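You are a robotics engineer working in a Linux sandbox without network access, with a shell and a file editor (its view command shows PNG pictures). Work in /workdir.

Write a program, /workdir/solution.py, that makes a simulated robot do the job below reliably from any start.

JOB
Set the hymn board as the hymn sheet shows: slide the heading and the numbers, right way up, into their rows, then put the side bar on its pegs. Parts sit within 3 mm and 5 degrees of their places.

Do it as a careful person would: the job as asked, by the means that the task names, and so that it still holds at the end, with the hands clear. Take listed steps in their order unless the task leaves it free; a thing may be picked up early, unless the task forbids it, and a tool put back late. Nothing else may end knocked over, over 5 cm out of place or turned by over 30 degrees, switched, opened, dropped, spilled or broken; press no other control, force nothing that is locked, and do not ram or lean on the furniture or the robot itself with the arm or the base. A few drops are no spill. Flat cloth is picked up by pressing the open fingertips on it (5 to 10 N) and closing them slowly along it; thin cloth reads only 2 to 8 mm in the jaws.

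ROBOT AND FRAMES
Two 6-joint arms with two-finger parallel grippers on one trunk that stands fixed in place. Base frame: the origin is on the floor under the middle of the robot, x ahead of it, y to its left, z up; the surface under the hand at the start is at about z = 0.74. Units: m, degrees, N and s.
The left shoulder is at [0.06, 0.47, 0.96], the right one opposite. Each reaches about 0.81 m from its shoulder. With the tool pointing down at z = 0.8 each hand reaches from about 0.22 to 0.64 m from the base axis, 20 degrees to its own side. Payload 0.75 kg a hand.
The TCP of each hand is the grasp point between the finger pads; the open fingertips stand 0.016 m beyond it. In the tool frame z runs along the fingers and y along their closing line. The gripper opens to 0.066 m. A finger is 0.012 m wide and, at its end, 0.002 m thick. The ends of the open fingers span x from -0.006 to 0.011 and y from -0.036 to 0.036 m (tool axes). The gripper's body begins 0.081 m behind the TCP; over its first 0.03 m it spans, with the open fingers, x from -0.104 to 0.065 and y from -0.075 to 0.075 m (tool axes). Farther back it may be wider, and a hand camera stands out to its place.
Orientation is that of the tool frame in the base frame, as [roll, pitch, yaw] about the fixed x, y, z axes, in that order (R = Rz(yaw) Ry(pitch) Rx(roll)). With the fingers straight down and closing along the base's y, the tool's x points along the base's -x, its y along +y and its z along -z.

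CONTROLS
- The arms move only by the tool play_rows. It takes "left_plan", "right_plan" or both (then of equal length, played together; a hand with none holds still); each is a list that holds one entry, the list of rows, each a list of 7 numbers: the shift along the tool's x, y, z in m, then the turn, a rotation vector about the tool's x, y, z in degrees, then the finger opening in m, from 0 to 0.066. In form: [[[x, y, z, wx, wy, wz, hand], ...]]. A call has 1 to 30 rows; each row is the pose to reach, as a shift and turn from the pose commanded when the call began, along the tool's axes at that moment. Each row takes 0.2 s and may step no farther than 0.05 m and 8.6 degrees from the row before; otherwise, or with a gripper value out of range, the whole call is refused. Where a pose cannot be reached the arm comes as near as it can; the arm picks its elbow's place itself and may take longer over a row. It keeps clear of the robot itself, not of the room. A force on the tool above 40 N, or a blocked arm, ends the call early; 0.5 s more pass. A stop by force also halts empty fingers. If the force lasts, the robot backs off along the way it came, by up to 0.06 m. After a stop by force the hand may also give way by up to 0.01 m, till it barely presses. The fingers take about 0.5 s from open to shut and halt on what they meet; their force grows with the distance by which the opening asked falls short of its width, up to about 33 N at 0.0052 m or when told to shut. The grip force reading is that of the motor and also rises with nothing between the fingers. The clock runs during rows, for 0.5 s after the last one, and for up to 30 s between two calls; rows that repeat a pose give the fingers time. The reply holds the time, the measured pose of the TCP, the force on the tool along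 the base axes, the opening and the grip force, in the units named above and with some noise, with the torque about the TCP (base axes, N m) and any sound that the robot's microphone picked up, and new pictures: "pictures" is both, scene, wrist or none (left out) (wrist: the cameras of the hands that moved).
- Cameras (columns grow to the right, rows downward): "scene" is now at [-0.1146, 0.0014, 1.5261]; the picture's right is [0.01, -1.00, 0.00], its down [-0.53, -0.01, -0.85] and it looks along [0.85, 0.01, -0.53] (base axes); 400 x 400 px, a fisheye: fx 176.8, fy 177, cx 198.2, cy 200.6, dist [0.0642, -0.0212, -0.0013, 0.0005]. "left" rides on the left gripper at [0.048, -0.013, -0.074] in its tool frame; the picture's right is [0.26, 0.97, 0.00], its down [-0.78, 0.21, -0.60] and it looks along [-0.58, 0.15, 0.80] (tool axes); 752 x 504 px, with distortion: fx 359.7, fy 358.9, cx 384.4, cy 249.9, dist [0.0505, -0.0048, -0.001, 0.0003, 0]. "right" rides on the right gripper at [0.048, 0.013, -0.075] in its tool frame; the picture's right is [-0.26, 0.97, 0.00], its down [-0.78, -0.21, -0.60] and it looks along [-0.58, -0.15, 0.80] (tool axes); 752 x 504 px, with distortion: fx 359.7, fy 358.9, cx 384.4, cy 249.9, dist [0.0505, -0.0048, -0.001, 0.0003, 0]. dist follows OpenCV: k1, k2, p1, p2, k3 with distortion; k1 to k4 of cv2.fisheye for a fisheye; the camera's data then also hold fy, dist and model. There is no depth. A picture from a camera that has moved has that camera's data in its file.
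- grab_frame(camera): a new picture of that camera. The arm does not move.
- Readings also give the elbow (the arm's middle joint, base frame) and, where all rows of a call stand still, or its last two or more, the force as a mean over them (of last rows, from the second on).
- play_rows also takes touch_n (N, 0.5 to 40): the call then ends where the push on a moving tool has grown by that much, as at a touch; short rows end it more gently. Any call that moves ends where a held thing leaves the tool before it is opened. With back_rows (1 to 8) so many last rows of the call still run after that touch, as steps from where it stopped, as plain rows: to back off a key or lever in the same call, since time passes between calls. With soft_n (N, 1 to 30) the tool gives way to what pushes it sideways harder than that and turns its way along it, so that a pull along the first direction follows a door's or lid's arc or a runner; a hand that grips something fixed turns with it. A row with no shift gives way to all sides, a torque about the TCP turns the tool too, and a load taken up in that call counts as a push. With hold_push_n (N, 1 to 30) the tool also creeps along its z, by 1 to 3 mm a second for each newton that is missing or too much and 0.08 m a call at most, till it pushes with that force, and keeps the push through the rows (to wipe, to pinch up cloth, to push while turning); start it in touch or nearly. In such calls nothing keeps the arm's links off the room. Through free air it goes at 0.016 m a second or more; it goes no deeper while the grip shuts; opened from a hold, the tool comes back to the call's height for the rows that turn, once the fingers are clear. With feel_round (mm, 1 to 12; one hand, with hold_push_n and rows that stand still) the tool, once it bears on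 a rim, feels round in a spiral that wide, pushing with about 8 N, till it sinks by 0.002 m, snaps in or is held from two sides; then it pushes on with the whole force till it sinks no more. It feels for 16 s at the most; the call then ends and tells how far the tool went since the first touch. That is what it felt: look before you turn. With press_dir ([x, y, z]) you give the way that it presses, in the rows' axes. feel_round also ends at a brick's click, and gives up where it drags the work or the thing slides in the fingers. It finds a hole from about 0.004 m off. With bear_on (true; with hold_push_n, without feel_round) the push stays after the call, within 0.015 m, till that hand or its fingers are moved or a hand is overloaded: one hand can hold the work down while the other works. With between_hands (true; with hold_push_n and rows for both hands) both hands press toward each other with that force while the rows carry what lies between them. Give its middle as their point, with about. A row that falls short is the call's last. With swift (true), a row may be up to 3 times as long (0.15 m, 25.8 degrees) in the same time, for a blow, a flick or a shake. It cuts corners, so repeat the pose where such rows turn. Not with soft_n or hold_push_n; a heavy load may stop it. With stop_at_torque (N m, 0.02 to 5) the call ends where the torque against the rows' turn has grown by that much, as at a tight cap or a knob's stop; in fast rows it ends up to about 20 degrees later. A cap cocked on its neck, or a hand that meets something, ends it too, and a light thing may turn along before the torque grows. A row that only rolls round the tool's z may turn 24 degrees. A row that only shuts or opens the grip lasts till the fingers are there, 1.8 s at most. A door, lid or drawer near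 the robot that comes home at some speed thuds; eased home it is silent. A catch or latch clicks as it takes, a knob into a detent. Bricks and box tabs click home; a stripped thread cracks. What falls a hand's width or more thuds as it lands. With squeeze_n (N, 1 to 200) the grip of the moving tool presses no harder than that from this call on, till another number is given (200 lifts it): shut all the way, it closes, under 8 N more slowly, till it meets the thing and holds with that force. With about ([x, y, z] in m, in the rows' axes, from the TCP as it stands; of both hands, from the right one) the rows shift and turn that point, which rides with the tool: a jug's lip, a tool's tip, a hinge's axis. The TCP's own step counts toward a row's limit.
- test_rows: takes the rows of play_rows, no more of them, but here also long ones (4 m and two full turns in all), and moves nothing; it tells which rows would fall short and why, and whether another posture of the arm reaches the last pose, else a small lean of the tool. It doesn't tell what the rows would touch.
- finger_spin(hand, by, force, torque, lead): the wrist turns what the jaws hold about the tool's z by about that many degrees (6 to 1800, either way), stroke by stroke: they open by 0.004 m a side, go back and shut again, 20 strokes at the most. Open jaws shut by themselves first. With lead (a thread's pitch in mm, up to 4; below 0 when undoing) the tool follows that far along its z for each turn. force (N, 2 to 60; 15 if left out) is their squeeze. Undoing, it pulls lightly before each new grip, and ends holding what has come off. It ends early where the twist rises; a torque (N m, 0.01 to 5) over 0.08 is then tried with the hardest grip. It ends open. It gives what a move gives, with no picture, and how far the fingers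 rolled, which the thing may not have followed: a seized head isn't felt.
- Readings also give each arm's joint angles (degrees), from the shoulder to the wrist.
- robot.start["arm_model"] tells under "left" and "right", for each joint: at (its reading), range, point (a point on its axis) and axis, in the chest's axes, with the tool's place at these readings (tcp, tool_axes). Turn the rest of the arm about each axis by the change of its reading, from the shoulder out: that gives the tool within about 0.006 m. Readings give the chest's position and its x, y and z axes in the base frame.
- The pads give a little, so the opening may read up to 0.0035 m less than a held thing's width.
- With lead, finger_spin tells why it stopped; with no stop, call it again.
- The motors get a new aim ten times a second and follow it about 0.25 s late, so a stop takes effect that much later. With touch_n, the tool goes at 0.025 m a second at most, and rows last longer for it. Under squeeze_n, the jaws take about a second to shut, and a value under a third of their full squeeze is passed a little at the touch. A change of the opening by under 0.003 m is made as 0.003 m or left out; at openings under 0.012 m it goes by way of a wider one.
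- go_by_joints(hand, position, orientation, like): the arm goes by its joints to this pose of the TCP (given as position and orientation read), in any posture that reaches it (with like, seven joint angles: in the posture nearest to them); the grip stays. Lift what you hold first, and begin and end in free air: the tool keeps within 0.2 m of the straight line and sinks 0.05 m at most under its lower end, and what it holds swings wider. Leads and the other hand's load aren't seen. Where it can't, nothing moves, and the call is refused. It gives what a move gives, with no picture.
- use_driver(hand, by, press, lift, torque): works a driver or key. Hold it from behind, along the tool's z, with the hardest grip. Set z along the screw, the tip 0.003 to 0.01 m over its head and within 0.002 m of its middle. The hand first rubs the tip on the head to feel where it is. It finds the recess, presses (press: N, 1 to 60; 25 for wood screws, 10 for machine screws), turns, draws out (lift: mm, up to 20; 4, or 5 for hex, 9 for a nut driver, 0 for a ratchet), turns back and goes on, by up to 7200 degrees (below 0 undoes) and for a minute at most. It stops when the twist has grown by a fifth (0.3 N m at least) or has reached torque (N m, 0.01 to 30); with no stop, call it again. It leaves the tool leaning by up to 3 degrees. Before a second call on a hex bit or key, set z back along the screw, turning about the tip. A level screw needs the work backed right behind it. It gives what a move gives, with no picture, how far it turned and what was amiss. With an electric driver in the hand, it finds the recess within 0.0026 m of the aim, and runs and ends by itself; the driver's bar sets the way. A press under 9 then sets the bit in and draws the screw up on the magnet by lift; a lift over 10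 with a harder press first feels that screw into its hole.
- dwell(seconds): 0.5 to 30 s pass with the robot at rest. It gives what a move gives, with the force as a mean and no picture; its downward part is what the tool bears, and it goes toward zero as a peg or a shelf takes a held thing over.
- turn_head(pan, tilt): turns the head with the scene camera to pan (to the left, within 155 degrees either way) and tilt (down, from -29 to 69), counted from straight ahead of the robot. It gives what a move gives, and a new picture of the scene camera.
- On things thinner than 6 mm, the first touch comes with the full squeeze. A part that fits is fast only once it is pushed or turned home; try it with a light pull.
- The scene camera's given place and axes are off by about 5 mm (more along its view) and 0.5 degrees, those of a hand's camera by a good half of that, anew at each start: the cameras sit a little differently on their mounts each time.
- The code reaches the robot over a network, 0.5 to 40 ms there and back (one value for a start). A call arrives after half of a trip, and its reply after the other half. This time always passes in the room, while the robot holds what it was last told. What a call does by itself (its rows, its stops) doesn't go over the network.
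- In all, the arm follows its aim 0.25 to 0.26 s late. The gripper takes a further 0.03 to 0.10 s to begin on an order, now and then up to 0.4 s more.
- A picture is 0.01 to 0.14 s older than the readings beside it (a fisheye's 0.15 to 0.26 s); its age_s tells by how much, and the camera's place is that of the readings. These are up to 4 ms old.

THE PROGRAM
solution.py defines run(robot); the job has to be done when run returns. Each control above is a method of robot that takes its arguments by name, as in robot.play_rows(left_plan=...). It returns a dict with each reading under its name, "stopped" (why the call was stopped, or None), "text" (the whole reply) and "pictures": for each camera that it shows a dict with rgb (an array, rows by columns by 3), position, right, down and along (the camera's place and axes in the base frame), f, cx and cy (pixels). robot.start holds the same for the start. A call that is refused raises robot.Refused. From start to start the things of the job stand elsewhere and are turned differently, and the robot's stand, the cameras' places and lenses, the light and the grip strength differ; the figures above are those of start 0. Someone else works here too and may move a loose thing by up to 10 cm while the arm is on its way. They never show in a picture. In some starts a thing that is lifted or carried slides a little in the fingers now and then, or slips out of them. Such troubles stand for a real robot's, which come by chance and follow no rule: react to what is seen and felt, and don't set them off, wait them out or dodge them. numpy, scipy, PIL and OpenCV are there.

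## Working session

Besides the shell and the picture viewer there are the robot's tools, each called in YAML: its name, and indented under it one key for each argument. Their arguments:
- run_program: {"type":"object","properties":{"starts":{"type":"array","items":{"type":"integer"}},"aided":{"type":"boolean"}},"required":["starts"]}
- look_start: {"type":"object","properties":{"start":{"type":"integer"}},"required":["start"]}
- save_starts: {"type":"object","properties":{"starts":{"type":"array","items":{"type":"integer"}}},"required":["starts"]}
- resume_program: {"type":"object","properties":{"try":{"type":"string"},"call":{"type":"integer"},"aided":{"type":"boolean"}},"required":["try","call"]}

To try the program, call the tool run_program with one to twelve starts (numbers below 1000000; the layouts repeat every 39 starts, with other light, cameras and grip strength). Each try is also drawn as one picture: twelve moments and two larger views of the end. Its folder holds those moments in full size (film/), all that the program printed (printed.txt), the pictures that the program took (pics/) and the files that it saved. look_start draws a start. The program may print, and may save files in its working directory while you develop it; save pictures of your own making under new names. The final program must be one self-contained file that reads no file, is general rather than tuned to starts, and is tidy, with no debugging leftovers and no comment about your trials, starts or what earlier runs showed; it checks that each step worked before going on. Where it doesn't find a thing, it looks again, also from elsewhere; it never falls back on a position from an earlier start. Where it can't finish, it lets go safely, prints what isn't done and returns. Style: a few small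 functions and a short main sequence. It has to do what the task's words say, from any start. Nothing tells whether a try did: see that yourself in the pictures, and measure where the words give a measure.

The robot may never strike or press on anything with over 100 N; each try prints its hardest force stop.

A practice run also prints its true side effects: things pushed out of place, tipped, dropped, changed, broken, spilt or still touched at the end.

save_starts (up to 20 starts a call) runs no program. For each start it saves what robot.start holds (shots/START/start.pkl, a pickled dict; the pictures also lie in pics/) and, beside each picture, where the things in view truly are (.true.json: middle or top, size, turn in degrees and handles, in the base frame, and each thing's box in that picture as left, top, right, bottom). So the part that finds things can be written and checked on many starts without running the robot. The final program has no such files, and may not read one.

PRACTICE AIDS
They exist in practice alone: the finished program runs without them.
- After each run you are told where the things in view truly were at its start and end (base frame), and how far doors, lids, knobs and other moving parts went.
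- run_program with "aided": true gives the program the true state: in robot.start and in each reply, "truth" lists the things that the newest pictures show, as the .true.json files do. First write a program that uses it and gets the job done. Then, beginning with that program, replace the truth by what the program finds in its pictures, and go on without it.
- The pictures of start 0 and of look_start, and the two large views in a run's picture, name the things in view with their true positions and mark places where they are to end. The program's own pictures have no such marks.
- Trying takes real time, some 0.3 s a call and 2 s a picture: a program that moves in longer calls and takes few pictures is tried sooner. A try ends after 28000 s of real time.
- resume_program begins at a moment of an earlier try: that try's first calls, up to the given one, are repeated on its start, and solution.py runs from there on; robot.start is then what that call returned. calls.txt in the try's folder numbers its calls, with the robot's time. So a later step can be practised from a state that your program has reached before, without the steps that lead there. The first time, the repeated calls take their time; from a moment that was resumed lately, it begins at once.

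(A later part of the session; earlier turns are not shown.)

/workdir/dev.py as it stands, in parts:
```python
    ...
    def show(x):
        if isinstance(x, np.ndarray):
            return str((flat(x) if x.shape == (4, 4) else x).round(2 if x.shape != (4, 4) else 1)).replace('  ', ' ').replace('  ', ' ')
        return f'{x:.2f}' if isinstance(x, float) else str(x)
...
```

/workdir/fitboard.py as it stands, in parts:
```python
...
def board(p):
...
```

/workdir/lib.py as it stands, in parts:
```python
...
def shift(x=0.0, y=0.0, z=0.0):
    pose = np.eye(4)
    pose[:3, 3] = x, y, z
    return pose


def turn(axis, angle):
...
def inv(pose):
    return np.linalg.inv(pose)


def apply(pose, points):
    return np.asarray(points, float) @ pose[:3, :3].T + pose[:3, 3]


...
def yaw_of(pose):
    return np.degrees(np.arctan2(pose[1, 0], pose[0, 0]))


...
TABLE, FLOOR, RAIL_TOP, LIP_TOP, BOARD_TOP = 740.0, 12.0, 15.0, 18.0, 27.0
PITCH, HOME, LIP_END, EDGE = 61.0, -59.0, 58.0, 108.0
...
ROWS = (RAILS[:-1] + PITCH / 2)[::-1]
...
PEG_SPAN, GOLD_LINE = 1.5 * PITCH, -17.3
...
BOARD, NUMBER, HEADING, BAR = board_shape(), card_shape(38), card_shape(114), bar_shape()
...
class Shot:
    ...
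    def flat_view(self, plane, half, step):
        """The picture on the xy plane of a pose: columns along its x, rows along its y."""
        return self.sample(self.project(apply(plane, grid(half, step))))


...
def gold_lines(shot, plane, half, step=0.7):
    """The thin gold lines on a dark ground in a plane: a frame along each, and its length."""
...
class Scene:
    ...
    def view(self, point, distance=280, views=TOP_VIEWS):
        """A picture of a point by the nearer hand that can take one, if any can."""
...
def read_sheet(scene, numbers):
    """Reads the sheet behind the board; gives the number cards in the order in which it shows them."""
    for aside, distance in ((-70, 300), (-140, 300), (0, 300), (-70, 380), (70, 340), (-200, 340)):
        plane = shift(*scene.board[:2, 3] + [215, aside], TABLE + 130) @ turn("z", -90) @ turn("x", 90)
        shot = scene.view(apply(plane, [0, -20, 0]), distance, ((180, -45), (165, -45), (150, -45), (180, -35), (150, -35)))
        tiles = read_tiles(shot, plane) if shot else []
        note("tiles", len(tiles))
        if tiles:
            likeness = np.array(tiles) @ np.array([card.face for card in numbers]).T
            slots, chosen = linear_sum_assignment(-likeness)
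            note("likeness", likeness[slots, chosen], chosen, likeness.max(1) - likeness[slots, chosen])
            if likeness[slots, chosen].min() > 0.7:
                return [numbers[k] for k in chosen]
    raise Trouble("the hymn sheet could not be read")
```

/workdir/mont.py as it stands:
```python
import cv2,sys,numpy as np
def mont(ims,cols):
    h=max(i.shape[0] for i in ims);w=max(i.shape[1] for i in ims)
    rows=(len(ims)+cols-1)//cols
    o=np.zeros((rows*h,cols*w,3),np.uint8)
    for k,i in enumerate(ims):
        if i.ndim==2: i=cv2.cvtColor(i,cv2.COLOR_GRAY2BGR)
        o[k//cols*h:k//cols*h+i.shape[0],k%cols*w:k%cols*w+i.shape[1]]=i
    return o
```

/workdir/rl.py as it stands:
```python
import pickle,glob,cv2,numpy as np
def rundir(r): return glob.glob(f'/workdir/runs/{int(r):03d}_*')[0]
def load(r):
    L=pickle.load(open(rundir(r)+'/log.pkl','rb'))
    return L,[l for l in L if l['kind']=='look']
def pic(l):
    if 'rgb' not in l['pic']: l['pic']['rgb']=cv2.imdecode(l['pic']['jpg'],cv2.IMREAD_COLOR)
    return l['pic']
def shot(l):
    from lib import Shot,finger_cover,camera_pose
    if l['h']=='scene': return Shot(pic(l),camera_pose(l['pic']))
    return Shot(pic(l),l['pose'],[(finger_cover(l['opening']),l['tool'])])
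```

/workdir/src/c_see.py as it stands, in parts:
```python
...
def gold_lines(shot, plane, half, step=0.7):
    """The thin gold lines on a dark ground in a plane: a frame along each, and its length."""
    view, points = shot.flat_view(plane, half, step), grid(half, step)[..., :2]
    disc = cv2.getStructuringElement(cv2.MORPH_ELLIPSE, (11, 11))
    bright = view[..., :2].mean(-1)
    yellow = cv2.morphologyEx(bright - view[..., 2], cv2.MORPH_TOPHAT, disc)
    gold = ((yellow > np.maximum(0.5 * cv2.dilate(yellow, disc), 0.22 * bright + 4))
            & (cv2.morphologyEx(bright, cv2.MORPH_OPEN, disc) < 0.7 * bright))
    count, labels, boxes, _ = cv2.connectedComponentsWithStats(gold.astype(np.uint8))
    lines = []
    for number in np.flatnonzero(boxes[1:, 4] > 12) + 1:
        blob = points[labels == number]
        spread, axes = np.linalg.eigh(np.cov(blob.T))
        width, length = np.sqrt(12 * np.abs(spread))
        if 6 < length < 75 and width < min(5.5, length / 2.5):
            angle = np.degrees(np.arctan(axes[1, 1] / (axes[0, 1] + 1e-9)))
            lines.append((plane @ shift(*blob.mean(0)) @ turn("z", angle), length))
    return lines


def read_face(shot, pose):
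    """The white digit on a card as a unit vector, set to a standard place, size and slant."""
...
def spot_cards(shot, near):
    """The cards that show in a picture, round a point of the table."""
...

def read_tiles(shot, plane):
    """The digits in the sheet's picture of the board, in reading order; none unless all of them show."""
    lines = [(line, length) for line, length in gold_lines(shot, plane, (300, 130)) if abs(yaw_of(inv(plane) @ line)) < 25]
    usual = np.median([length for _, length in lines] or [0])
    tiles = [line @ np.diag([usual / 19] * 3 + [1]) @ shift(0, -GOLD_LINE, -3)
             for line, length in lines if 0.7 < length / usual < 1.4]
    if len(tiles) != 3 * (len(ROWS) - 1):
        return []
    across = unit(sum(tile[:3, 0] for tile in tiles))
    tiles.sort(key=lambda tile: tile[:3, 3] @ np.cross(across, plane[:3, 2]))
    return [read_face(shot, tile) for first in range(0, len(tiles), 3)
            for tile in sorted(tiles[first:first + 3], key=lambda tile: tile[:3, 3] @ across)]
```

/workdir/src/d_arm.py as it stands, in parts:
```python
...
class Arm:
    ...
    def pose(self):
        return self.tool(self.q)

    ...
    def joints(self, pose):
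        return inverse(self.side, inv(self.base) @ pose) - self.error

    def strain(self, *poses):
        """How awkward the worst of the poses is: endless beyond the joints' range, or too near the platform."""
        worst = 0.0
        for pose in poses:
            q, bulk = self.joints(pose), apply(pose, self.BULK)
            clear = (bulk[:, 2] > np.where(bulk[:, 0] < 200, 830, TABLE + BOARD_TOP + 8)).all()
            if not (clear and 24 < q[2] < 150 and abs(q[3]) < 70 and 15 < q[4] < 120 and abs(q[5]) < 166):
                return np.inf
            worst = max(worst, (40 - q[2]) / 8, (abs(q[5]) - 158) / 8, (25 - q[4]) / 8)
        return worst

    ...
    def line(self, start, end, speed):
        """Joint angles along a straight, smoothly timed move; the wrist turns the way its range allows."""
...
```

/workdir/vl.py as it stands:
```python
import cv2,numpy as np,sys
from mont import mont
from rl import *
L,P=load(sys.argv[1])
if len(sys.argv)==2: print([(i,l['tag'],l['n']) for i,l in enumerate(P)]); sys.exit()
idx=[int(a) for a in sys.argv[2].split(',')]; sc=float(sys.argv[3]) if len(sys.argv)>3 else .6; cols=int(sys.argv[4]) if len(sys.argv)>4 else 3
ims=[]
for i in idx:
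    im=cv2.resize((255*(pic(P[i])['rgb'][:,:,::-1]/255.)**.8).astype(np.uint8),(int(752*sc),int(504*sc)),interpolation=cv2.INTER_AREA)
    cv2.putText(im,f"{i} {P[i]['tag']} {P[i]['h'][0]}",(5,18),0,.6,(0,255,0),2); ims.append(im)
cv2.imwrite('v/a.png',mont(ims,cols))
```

run_program:
  starts: [0,13]

```text
start 0: the program ran to its end; ended at 208 s after 61 calls; force stops 0; side effects: none; picture: runs/020_start0/film.png
truly, at the start (base frame, m): hymn board middle [0.448, 0.061, 0.754], turned -98.0 degrees; side bar middle [0.406, 0.461, 0.747], turned 85.0 degrees; number card middle [0.377, 0.265, 0.754], turned -87.0 degrees; number card middle [0.459, 0.333, 0.754], turned -91.0 degrees; number card middle [0.459, 0.265, 0.754], turned -91.0 degrees; number card middle [0.295, 0.333, 0.754], turned -92.0 degrees; number card middle [0.541, 0.333, 0.754], turned -89.0 degrees; number card middle [0.353, -0.191, 0.754], turned -91.0 degrees; number card middle [0.295, 0.265, 0.754], turned -90.0 degrees; number card middle [0.435, -0.19, 0.754], turned -88.0 degrees; number card middle [0.377, 0.333, 0.754], turned -90.0 degrees; number card middle [0.541, 0.265, 0.754], turned -91.0 degrees; number card middle [0.352, -0.123, 0.754], turned -89.0 degrees; number card middle [0.434, -0.122, 0.754], turned -87.0 degrees; heading card middle [0.541, -0.154, 0.754], turned -88.0 degrees; card rest middle [0.476, -0.155, 0.746], turned -89.0 degrees
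truly, at the end (base frame, m): hymn board middle [0.448, 0.061, 0.754], turned -98.0 degrees; side bar middle [0.406, 0.461, 0.747], turned 85.0 degrees; number card middle [0.377, 0.265, 0.754], turned -87.0 degrees; number card middle [0.459, 0.333, 0.754], turned -91.0 degrees; number card middle [0.459, 0.265, 0.754], turned -91.0 degrees; number card middle [0.295, 0.333, 0.754], turned -92.0 degrees; number card middle [0.541, 0.333, 0.754], turned -89.0 degrees; number card middle [0.353, -0.191, 0.754], turned -91.0 degrees; number card middle [0.295, 0.265, 0.754], turned -90.0 degrees; number card middle [0.435, -0.19, 0.754], turned -88.0 degrees; number card middle [0.377, 0.333, 0.754], turned -90.0 degrees; number card middle [0.541, 0.265, 0.754], turned -91.0 degrees; number card middle [0.352, -0.123, 0.754], turned -89.0 degrees; number card middle [0.434, -0.122, 0.754], turned -87.0 degrees; heading card middle [0.541, -0.154, 0.754], turned -88.0 degrees; card rest middle [0.476, -0.155, 0.746], turned -89.0 degrees
 -1.18 -0.11 -0.04 -0.06 0.08 -0.04 -0.11 -0.05 0.23 0.38 0.1 0.17] 2.99
21/6 calib left -80 15 tips 0.98 [-6.44 3.24 6.43 0.01 0.01 -0.19] board 0.79 321 [453.6 58.8 739.6 -0.3 -0.3 -96.9]
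21/6 solve [ 0. 0.04 -0.15 0.28 -1.27 -0.1 0.02 -0.01 0.18 -0.05 -0.15 -0.11 -1.46 0.22 0.17 0.19] 3.23
25/7 calib right 0 20 tips 0.94 [-1.99 -1.41 3.71 0.03 0.16 0.04] board 0.78 346 [452.6 56.3 740.2 1.2 -1.9 -97.1]
25/7 solve [-0. -0.01 -0.05 1.6 -1.25 0.47 0. -0. 0. -0.01 -0.02 -0. -8.97 -5.68 0.01 -0.54] 1.07
27/8 calib right 40 0 tips 0.97 [-1.99 -1.45 3.71 0.03 0.21 -0.01] board 0.70 354 [448. 66.1 739.3 -0.1 -0.2 -97.6]
27/8 solve [-0. -0.01 -0.06 1.62 -1.42 -0.26 -0.01 -0.03 -0.02 -0.01 -0.06 -0.04 -1.62 -0.58 -0.01 0.72] 1.08
29/9 calib right 150 -20 tips 0.91 [-2. -1.47 3.65 0.02 0.15 -0.04] board 0.77 625 [447.6 68.7 739.2 -0.2 -0.2 -97. ]
29/9 solve [ 0. -0.13 0.16 1.46 -1.54 0.07 -0.23 -0.1 -0.03 -0.13 -0.04 0.06 1.53 0.93 0.02 -0.2 ] 1.25
31/10 calib right 80 -5 tips 0.99 [-1.98 -1.46 3.66 0.04 0.23 -0.02] board 0.73 448 [448.1 67.1 740. 0. -0.2 -97.2]
31/10 solve [ 0. -0.11 0.13 1.47 -1.55 0.04 -0.23 -0.15 -0.02 -0.13 -0.05 0.06 -0.27 0.27 0.04 -0.07] 1.15
33/11 calib right -20 30 tips 0.94 [-2. -1.41 3.75 0.04 0.21 0.03] board 0.85 289 [447.8 66.9 740.2 0. -0. -97.1]
33/11 solve [ 0. -0.01 -0.09 1.51 -1.43 -0.06 -0.25 -0.27 0. -0.1 -0.05 0.06 -0.95 0.52 0.17 -0.06] 1.33
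37/12 calib right -80 15 tips 0.96 [-1.96 -1.42 3.59 0.04 0.2 0. ] board 0.71 263 [448.5 67.4 740.9 0.2 0.2 -97. ]
37/12 solve [ 0. -0.03 -0.04 1.51 -1.45 0.03 -0.13 -0.38 -0.05 -0.12 -0.05 0.03 -0.03 -0.21 0.13 -0.15] 1.75
37/12 board [454. 60.2 740. 0. 0. -96.7] [ 6.2 -10.8 0. 0. 0. 0.5]
41/13 card 38.00 [299.9 259.2 752.8 0.6 -0.9 -88.4]
41/13 card 38.00 [382.6 261. 753.6 0.7 -1.1 -86.1]
41/13 card 38.00 [464.8 262.6 753.6 -0.2 -0.6 -90. ]
41/13 card 38.00 [547.3 264. 753. -0.2 -0.8 -90.1]
41/13 card 38.00 [298.9 327.5 752.7 0.8 -0.4 -90.9]
41/13 card 38.00 [381.3 329.1 753.4 1.1 -0.6 -89. ]
41/13 card 38.00 [463.4 330.7 753.3 -1.1 -0.4 -89.5]
41/13 card 38.00 [545.6 332.4 753.4 -0.8 -0.4 -87.8]
44/14 card 38.00 [ 362.7 -194.3 749.6 0.5 -0.6 -90. ]
44/14 card 38.00 [ 445.7 -191.1 750.2 0.1 -0.3 -87.2]
44/14 card 114.00 [ 551.6 -153.1 751.4 -0.9 0.4 -86.7]
44/14 card 38.00 [ 360. -125.4 749.2 0.2 -0.5 -87.9]
44/14 card 38.00 [ 443.1 -122.7 750.4 0.1 -0.9 -86.2]
47/15 tiles 0
49/16 tiles 0
52/17 tiles 0
55/18 tiles 0
58/19 tiles 0
61/20 tiles 0
TROUBLE the hymn sheet could not be read

start 13: the program ran to its end; ended at 198 s after 63 calls; force stops 0; side effects: none; picture: runs/020_start13/film.png
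truly, at the start (base frame, m): hymn board middle [0.55, -0.044, 0.754], turned -86.0 degrees; side bar middle [0.523, 0.367, 0.747], turned -86.0 degrees; number card middle [0.518, 0.194, 0.754], turned -99.0 degrees; number card middle [0.611, 0.245, 0.754], turned -102.0 degrees; number card middle [0.598, 0.178, 0.754], turned -102.0 degrees; number card middle [0.45, 0.276, 0.754], turned -103.0 degrees; number card middle [0.692, 0.229, 0.754], turned -100.0 degrees; number card middle [0.446, -0.326, 0.754], turned -91.0 degrees; number card middle [0.437, 0.21, 0.754], turned -101.0 degrees; number card middle [0.528, -0.324, 0.754], turned -88.0 degrees; number card middle [0.531, 0.261, 0.754], turned -101.0 degrees; number card middle [0.679, 0.163, 0.754], turned -102.0 degrees; number card middle [0.444, -0.258, 0.754], turned -89.0 degrees; number card middle [0.526, -0.256, 0.754], turned -87.0 degrees; heading card middle [0.634, -0.288, 0.754], turned -88.0 degrees; card rest middle [0.564, 0.219, 0.746], turned -101.0 degrees
truly, at the end (base frame, m): hymn board middle [0.55, -0.044, 0.754], turned -86.0 degrees; side bar middle [0.523, 0.367, 0.747], turned -86.0 degrees; number card middle [0.518, 0.194, 0.754], turned -99.0 degrees; number card middle [0.611, 0.245, 0.754], turned -102.0 degrees; number card middle [0.598, 0.178, 0.754], turned -102.0 degrees; number card middle [0.45, 0.276, 0.754], turned -103.0 degrees; number card middle [0.692, 0.229, 0.754], turned -100.0 degrees; number card middle [0.446, -0.326, 0.754], turned -91.0 degrees; number card middle [0.437, 0.21, 0.754], turned -101.0 degrees; number card middle [0.528, -0.324, 0.754], turned -88.0 degrees; number card middle [0.531, 0.261, 0.754], turned -101.0 degrees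; number card middle [0.679, 0.163, 0.754], turned -102.0 degrees; number card middle [0.444, -0.258, 0.754], turned -89.0 degrees; number card middle [0.526, -0.256, 0.754], turned -87.0 degrees; heading card middle [0.634, -0.288, 0.754], turned -88.0 degrees; card rest middle [0.568, -0.289, 0.746], turned -89.0 degrees
54.4 -46.2 739.3 0. -0.6 -87.2]
28/8 solve [-0. 0.08 -0.35 0.92 -0.74 -1.48 0.14 -0.07 0.06 0.14 0.09 -0.02 -5.17 -1.8 0.06 1.65] 0.99
30/9 calib right 150 -20 tips 0.94 [ 0.65 -0.82 -0.3 0.23 0.11 -0.38] board 0.75 551 [552.6 -41.2 741.1 0.1 0.3 -85.8]
30/9 solve [-0. 0.11 -0.43 0.85 -0.56 -1.52 0.14 -0.07 0.1 0.13 -0. -0.1 0.33 -0.37 0.15 0.18] 1.01
32/10 calib right 80 -5 tips 0.97 [ 0.64 -0.8 -0.26 0.24 0.11 -0.35] board 0.84 411 [552.6 -40.5 740.9 -0.1 -0. -85.6]
32/10 solve [ 0. 0.22 -0.59 0.89 -0.57 -1.59 0.12 -0.16 0.04 0.13 -0.02 -0.1 0.22 0.07 0.08 0.09] 1.48
34/11 calib right -20 30 tips 0.95 [ 0.64 -0.78 -0.27 0.22 0.1 -0.33] board 0.84 318 [552. -41.4 739.8 -0.3 -0.2 -85.7]
34/11 solve [ 0. 0.29 -0.71 0.84 -0.5 -1.32 0.14 -0.24 0.06 0.13 -0.03 -0.12 -0.3 1.24 0.13 -0.09] 1.50
38/12 calib right -80 15 tips 0.99 [ 0.65 -0.79 -0.32 0.23 0.11 -0.35] board 0.80 374 [553.4 -41.4 740.7 0.2 -0.2 -85.8]
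38/12 solve [-0. 0.33 -0.78 0.81 -0.43 -1.09 0.22 -0.24 0.03 0.1 -0.03 -0.16 -0.12 0.07 0.09 -0.14] 1.79
38/12 board [570.8 -28.5 740. 0. 0. -84.4] [16.5 -1.9 0. 0. 0. 1.5]
42/13 card 38.00 [ 612.8 196.6 752.7 -1.3 -0.5 -100.8]
42/13 card 38.00 [531.8 210.3 752.9 1.1 -0.2 -96.9]
42/13 card 38.00 [450.5 223.9 752.7 0.7 -0.3 -99. ]
42/13 card 38.00 [ 624.2 263.9 751.7 -0.7 0.2 -100. ]
42/13 card 38.00 [543. 277.5 752.1 0.5 0.8 -99.8]
42/13 card 38.00 [ 462.4 290.9 754.1 1.7 0.3 -101.8]
45/14 card 38.00 [ 474.9 -311. 754.3 1.2 -0.3 -89.5]
45/14 card 38.00 [ 556.9 -307.2 754.4 1.4 0. -86.6]
45/14 card 114.00 [ 662. -268.4 753.8 -0.8 0.6 -86.3]
45/14 card 38.00 [ 471.2 -242.9 753.1 0.5 0. -87.4]
45/14 card 38.00 [ 553.6 -239.2 753.6 0.1 -0.6 -85.7]
48/15 card 38.00 [ 693.7 183.5 751.7 -1. -0.7 -100.7]
48/15 card 38.00 [704.8 250.7 751.5 -0.9 0. -98.3]
51/16 tiles 12
51/16 likeness [0.99 0.99 0.99 0.99 0.99 0.99 0.96 0.97 0.94 0.66 0.78 0.88] [ 8 9 0 5 11 6 2 7 4 10 1 3] [0. 0. 0. 0. 0. 0. 0. 0. 0. 0.04 0. 0. ]
53/17 tiles 12
53/17 likeness [1. 0.99 0.99 0.99 0.99 0.99 0.83 0.91 0.82 0.67 0.75 0.85] [ 8 9 0 5 11 6 2 7 4 10 1 3] [0. 0. 0. 0. 0. 0. 0. 0. 0. 0.07 0. 0. ]
55/18 tiles 12
55/18 likeness [0.99 0.99 0.97 0.99 0.99 0.97 0.88 0.9 0.76 0.67 0.77 0.8 ] [ 8 9 0 5 11 6 2 7 4 10 1 3] [0. 0. 0. 0. 0. 0.01 0. 0. 0. 0.07 0. 0. ]
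57/19 tiles 12
57/19 likeness [0.99 0.99 0.99 0.97 0.98 0.95 0.62 0.85 0.63 0.74 0.75 0.81] [ 8 9 0 5 11 6 10 7 4 2 1 3] [0. 0. 0. 0. 0. 0.01 0.07 0. 0.02 0. 0. 0. ]
60/20 tiles 0
63/21 tiles 0
TROUBLE the hymn sheet could not be read
```

```bash
cd /workdir && sed -i "s#def rundir(r): .*#def rundir(r):\n    r=str(r).split('_'); return glob.glob(f'/workdir/runs/{int(r[0]):03d}_start'+(r[1] if len(r)>1 else '*'))[0]#" rl.py && python3 vl.py 20_0 0,13,14,15,16,17 && cp v/a.png v/b.png && python3 vl.py 20_13 0,13,14,16,17,19; head -20 runs/020_start13/printed.txt
```

```text
9/1 calib left 0 20 tips 0.99 [ 1.1 1.56 -1.71 0.07 0.07 -0.18] board 0.72 343 [545.1 -30.7 730.8 -5.5 -2.1 -81.1]
9/1 solve [ 0.01 0.28 0.07 -5.99 -1.23 0.07 -0. -0. 0.01 0.04 0.01 0. -6.22 28.54 0.04 -1.7 ] 4.00
12/2 calib left 150 -20 tips 0.99 [ 1.06 1.52 -1.63 0.06 0.09 -0.23] board 0.77 618 [572.2 -20.8 739.5 0.1 0.5 -83.2]
12/2 solve [-0. 0.18 0.37 -5.54 -2.01 -0.62 0.1 0.03 -0. 0.08 0.01 -0.02 3.83 -1.69 -0.02 -0.5 ] 3.69
14/3 calib left 80 -5 tips 0.99 [ 1.1 1.54 -1.73 0.09 0.07 -0.19] board 0.69 407 [571.6 -24.3 739.9 -0.1 0.5 -83.6]
14/3 solve [-0. 0.35 -0.04 -5.2 -1.96 -1.38 0.11 -0.16 0.07 0.14 0.07 0.02 3.25 -1.33 0.2 -0.72] 3.46
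16/4 calib left -20 30 tips 1.00 [ 1.1 1.55 -1.69 0.06 0.1 -0.18] board 0.67 247 [569.5 -28.5 739.8 -0.5 0.4 -84.6]
16/4 solve [-0. 0.41 -0.2 -5. -2.03 -1.89 -0.01 -0.07 0.13 0.25 0.05 0.07 1.57 0.57 0.44 -0.18] 3.42
20/5 calib left -80 15 tips 0.88 [ 1.08 1.55 -1.62 0.08 0.07 -0.18] board 0.64 208 [571.1 -29.3 739.1 -0.7 -0.3 -84.6]
20/5 solve [-0. 0.39 -0.29 -5.06 -1.86 -2. 0.33 -0.06 0.24 0.25 0.07 -0.03 0.62 -0.6 0.72 -0.15] 5.83
23/6 calib left 115 -25 tips 1.00 [ 1.09 1.52 -1.7 0.09 0.09 -0.21] board 0.72 534 [571.1 -29.9 742.2 0.4 -0.1 -84.6]
23/6 solve [ 0. 0.33 -0.28 -5.14 -1.74 -1.65 0.3 -0.09 0.18 0.2 0.01 -0.07 -1.33 -0.18 1.09 0.2 ] 5.91
26/7 calib right 0 20 tips 0.90 [ 0.63 -0.77 -0.26 0.22 0.11 -0.33] board 0.79 384 [552.1 -49. 738.6 -0.2 -0.8 -86.9]
26/7 solve [-0. -0.03 -0.04 0.32 -0.56 0.21 0. -0. 0. -0. -0.01 -0. -3.81 1.17 0. -0.15] 0.37
28/8 calib right 40 0 tips 0.92 [ 0.64 -0.8 -0.27 0.22 0.09 -0.35] board 0.76 378 [554.4 -46.2 739.3 0. -0.6 -87.2]
28/8 solve [-0. 0.08 -0.35 0.92 -0.74 -1.48 0.14 -0.07 0.06 0.14 0.09 -0.02 -5.17 -1.8 0.06 1.65] 0.99
30/9 calib right 150 -20 tips 0.94 [ 0.65 -0.82 -0.3 0.23 0.11 -0.38] board 0.75 551 [552.6 -41.2 741.1 0.1 0.3 -85.8]
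30/9 solve [-0. 0.11 -0.43 0.85 -0.56 -1.52 0.14 -0.07 0.1 0.13 -0. -0.1 0.33 -0.37 0.15 0.18] 1.01
32/10 calib right 80 -5 tips 0.97 [ 0.64 -0.8 -0.26 0.24 0.11 -0.35] board 0.84 411 [552.6 -40.5 740.9 -0.1 -0. -85.6]
32/10 solve [ 0. 0.22 -0.59 0.89 -0.57 -1.59 0.12 -0.16 0.04 0.13 -0.02 -0.1 0.22 0.07 0.08 0.09] 1.48
```

View /workdir/v/b.png

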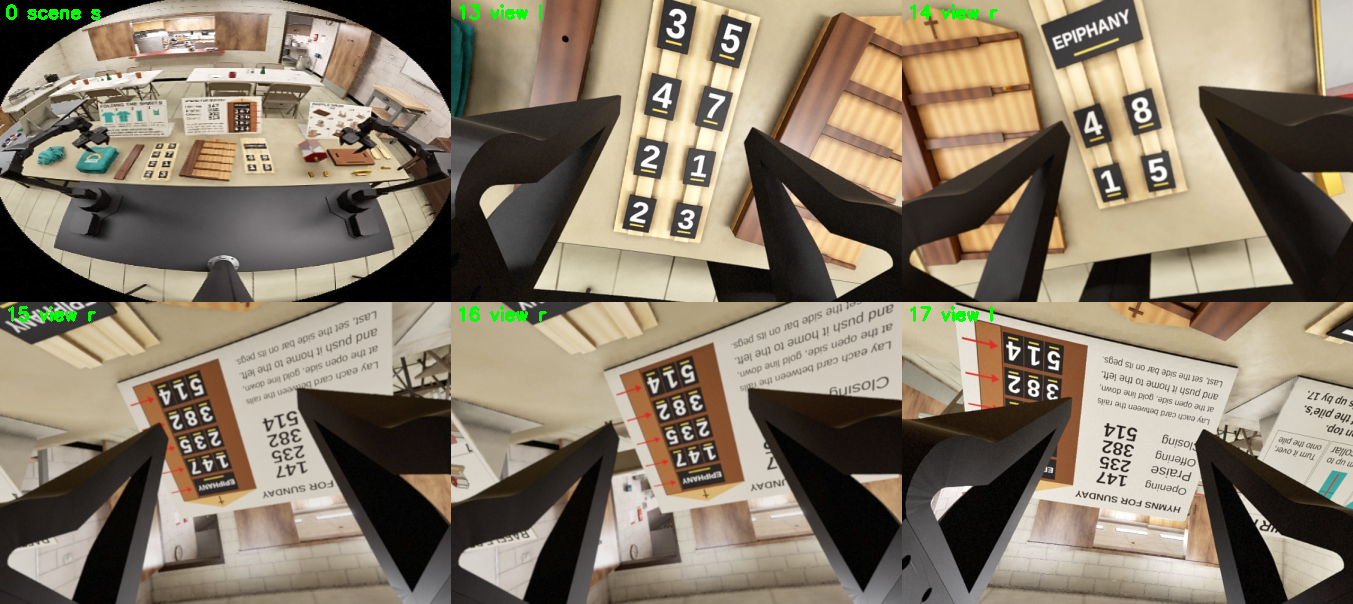

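View /workdir/v/a.png

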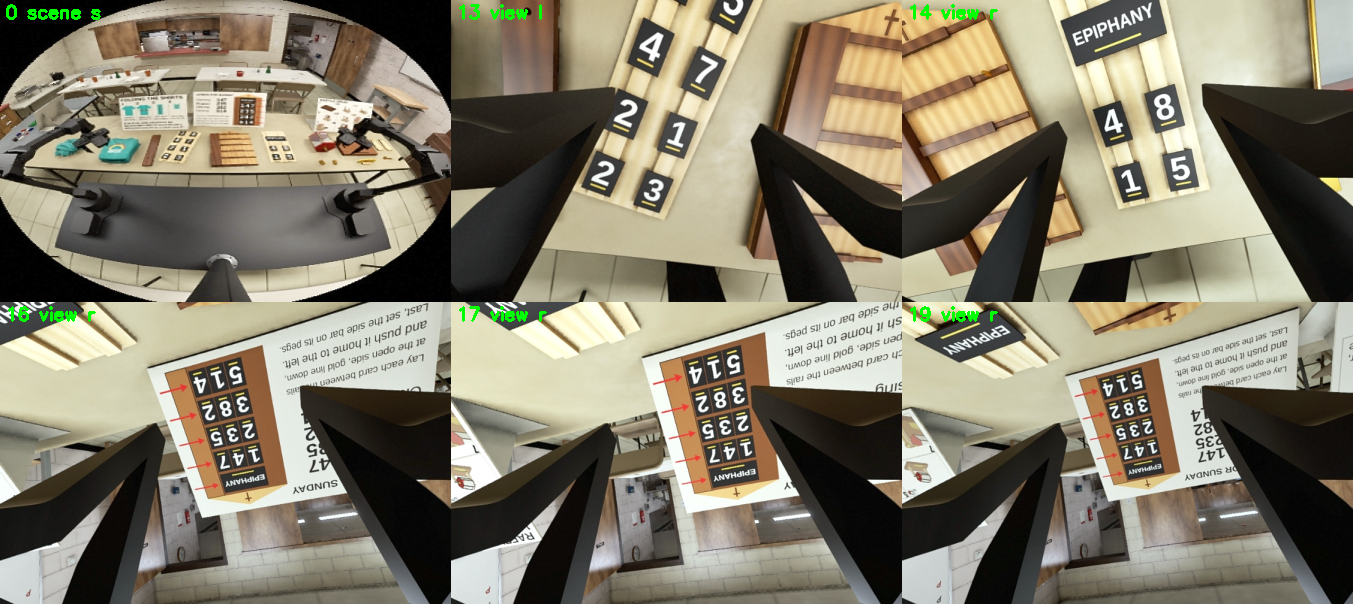

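```bash
cd /workdir && cat > t9.py <<'E'
from lib import *
from rl import *
np.set_printoptions(suppress=True,precision=1,linewidth=200)
L,P=load('20_0')
ims=[]
for i,aside in((15,-70),(16,-140)):
    s=shot(P[i]); plane=shift(454+215,60+aside,TABLE+130)@turn('z',-90)@turn('x',90)
    for l,n in gold_lines(s,plane,(300,130)):
        r=inv(plane)@l; print(i,r[:2,3],round(yaw_of(r)),round(n,1))
    ims.append(s.flat_view(plane,(150,130),0.4)[::-1,:,::-1])
cv2.imwrite('v/a.png',np.hstack(ims))
E
python3 t9.py
```

```text
15 [ 44.8 -80.6] 2 11.1
15 [ 69.6 -79.3] 3 10.7
15 [ 94.7 -78.2] 3 11.1
15 [ 55.1 -67.7] -77 7.5
15 [ 52.9 -55.9] -77 7.5
15 [ 61.4 -42.4] 2 63.4
15 [ 37.9 -35.5] 3 10.4
15 [ 60.9 -34.4] 0 9.8
15 [ 84.1 -33.6] 1 9.9
15 [53.4 -2.3] 1 58.8
15 [31.9  4. ] 1 10.0
15 [53.4  4.7] 3 9.9
15 [75.2  5.3] -1 9.4
15 [46.9 32.9] 1 54.6
15 [26.4 38.7] 0 9.5
15 [46.6 39.2] -1 8.8
15 [67.2 39.5] 0 8.5
15 [21.5 64. ] -2 11.4
15 [61.1 64.3] 0 13.3
15 [40.4 69.7] 0 26.0
16 [-17.1 -80.2] 3 11.3
16 [ -5.1 -71.9] -85 18.1
16 [  8.5 -78.8] 2 10.8
16 [ 33.4 -77.6] 2 11.1
16 [ -6.6 -55.7] -85 11.3
16 [  4.3 -41.8] 2 65.4
16 [-20.1 -35. ] 2 10.5
16 [  3.7 -33.9] 3 10.3
16 [ 26.8 -33.1] 3 10.6
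16 [-10.  -14.2] -87 14.9
16 [-1.  -1.7] 1 60.3
16 [-22.8   4.6] 1 10.6
16 [-0.8  5.1] 2 9.7
16 [21.5  5.7] 2 9.7
16 [-12.5  14.7] -87 8.5
16 [-13.1  25.2] -87 6.4
16 [-4.5 33.4] 1 54.4
16 [-25.   39.2] 1 9.7
16 [-4.2 39.6] 0 8.9
16 [16.6 40. ] 0 9.2
16 [163.3  51.3] 43 11.1
16 [-25.3  64.4] 1 19.1
16 [12.5 64.6] 2 14.1
16 [-7.6 70.1] 1 27.3[ WARN:0@1.054] global loadsave.cpp:1063 imwrite_ Unsupported depth image for selected encoder is fallbacked to CV_8U.
```

View /workdir/v/a.png

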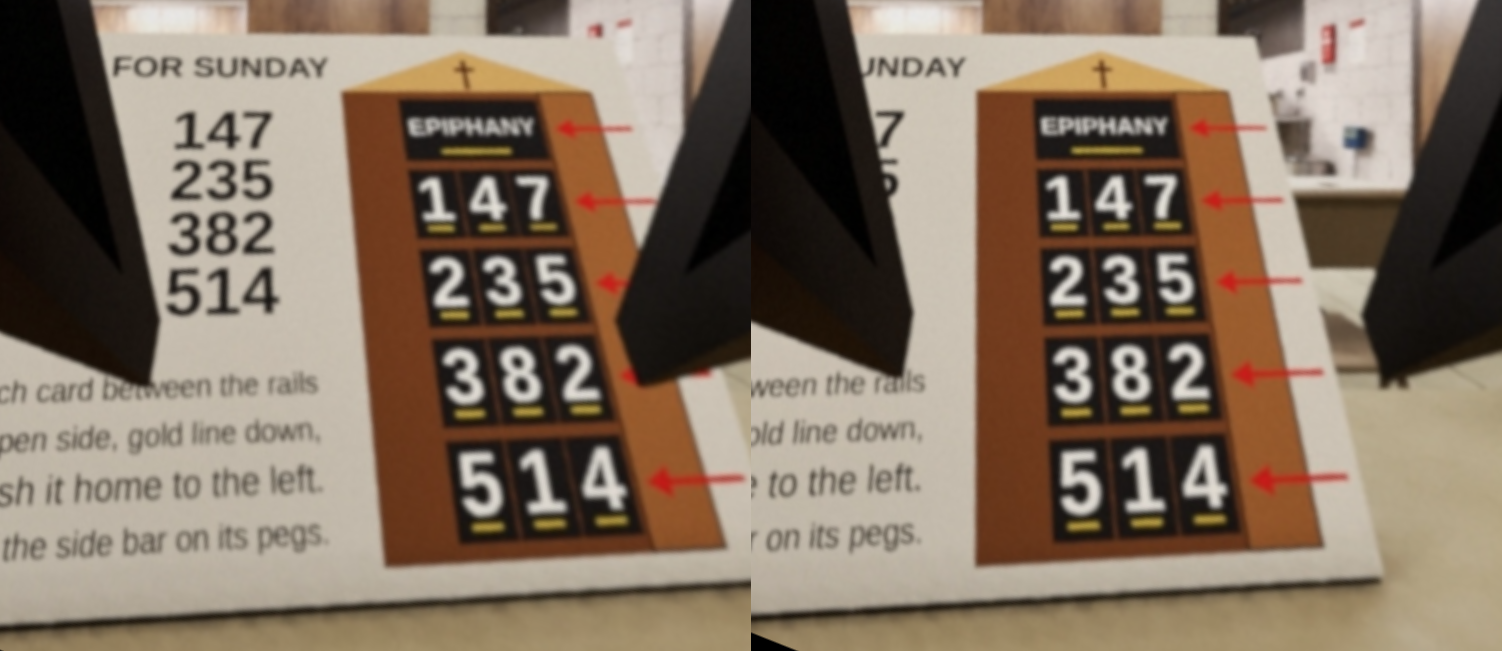

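```bash
cd /workdir && python3 - <<'E'
s=open('src/c_see.py').read()
s=s.replace('''    bright = view[..., :2].mean(-1)
    yellow = cv2.morphologyEx(bright - view[..., 2], cv2.MORPH_TOPHAT, disc)
    gold = ((yellow > np.maximum(0.5 * cv2.dilate(yellow, disc), 0.22 * bright + 4))
            & (cv2.morphologyEx(bright, cv2.MORPH_OPEN, disc) < 0.7 * bright))
    count, labels,''','''    red, green, blue = np.moveaxis(view, -1, 0)
    yellow = cv2.morphologyEx(np.minimum(red, green) - blue, cv2.MORPH_TOPHAT, disc)
    gold = ((yellow > np.maximum(0.5 * cv2.dilate(yellow, disc), 0.22 * green + 4)) & (green > 0.68 * red)
            & (cv2.morphologyEx(green.copy(), cv2.MORPH_OPEN, disc) < 0.7 * green))
    _, labels,''')
a=s.index('def read_tiles')
s=s[:a]+'''def read_tiles(shot, plane):
    """The digits in the sheet's picture of the board, in reading order; none unless all of them show."""
    lines = [(inv(plane) @ line, length) for line, length in gold_lines(shot, plane, (300, 140))]
    lines = [(line, length) for line, length in lines if abs(yaw_of(line)) < 25]
    usual = np.median([length for _, length in lines] or [0])
    spots = np.array([line[:3, 3] for line, length in lines if 0.65 < length / usual < 1.5])
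    if len(spots) != 3 * (len(ROWS) - 1):
        return []
    slope = np.tan(np.radians(np.median([yaw_of(line) for line, _ in lines])))
    rows = spots[np.argsort(slope * spots[:, 0] - spots[:, 1])].reshape(-1, 3, 3)
    rows = np.array([row[np.argsort(row[:, 0])] for row in rows])
    tiles = np.tile(np.eye(4), (len(spots), 1, 1))
    for column, vectors in ((0, np.gradient(rows, axis=1) / 39), (1, np.gradient(rows, axis=0) / -PITCH), (3, rows)):
        tiles[:, :3, column] = vectors.reshape(-1, 3)
    return [read_face(shot, plane @ tile @ shift(0, -GOLD_LINE, -3)) for tile in tiles]
'''
open('src/c_see.py','w').write(s)
s=open('src/e_survey.py').read()
s=s.replace('''        plane = shift(*scene.board[:2, 3] + [215, aside], TABLE + 130) @ turn("z", -90) @ turn("x", 90)
        shot = scene.view(apply(plane, [0, -20, 0]), distance,''','''        plane = shift(*scene.board[:2, 3] + [255, aside], TABLE + 110) @ turn("z", -90) @ turn("x", 70)
        shot = scene.view(plane[:3, 3], distance,''')
s=s.replace("((-70, 300), (-140, 300), (0, 300), (-70, 380), (70, 340), (-200, 340))","((-110, 300), (-170, 300), (-50, 300), (-110, 380), (30, 340), (-240, 340))")
open('src/e_survey.py','w').write(s)
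s=open('src/d_arm.py').read()
s=s.replace('''            q, bulk = self.joints(pose), apply(pose, self.BULK)
''','''            q, bulk = self.joints(pose), apply(inv(self.base) @ pose, self.BULK)
''')
open('src/d_arm.py','w').write(s)
E
./build.sh dev.py x8.py; cat > t9.py <<'E'
from lib import *
from rl import *
np.set_printoptions(suppress=True,precision=2,linewidth=200)
for r,b,cs,ts in(('20_0',(454,60),(13,14),range(15,21)),('20_13',(570,-28),(13,14,15),range(16,22))):
    L,P=load(r); cards=[]
    for i in cs:
        for c in spot_cards(shot(P[i]),np.array([b[0],b[1]+(240 if P[i]['h']=='left' else -240)])):
            if c.shape is NUMBER and all(np.linalg.norm(c.pose[:2,3]-o.pose[:2,3])>25 for o in cards): cards.append(c)
    F=np.array([c.face for c in cards]); print(len(cards)); print(np.sort((F@F.T)[np.triu_indices(12,1)])[::-1][:14])
    for i in ts:
        plane=shift(b[0]+255,b[1]-110,TABLE+110)@turn('z',-90)@turn('x',70)
        T=read_tiles(shot(P[i]),plane)
        if T:
            M=np.array(T)@F.T; a,c=linear_sum_assignment(-M); print(i,M[a,c],c)
        else: print(i,'none')
E
python3 t9.py
```

```text
12
[1.   1.   1.   0.99 0.99 0.85 0.84 0.82 0.82 0.78 0.78 0.78 0.77 0.75]
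15 [0.99 0.98 0.98 0.99 0.99 0.99 0.99 0.99 0.99 0.99 0.99 0.98] [10 11  2  5  0  8  7  9  4  3  1  6]
16 [0.99 0.99 0.98 0.99 0.99 0.99 0.99 0.99 0.99 1.   0.99 0.98] [10 11  2  4  0  3  7  9  5  8  1  6]
17 none
18 none
19 none
20 [0.99 0.98 0.98 0.99 0.99 0.99 0.99 0.99 0.99 0.99 0.99 0.98] [10 11  2  4  0  3  7  9  5  8  1  6]
12
[1.   1.   1.   1.   1.   0.84 0.83 0.81 0.81 0.78 0.78 0.78 0.78 0.75]
16 [1.   0.99 0.99 1.   1.   1.   1.   1.   1.   1.   1.   1.  ] [ 1  3  0  5  2  6 11  7  4 10  8  9]
17 [1.   0.99 1.   1.   1.   0.99 1.   1.   1.   0.99 1.   0.99] [ 8  3  0  5  2  6 11  7  4 10  1  9]
18 [0.99 0.99 0.99 1.   1.   0.99 1.   1.   1.   0.99 1.   1.  ] [ 8  9  0  5  2 10 11  7  4  6  1  3]
19 [1.   0.99 1.   1.   1.   0.99 1.   1.   1.   0.99 0.99 0.99] [ 1  3  0  4 11 10  2  7  5  6  8  9]
20 none
21 none
```

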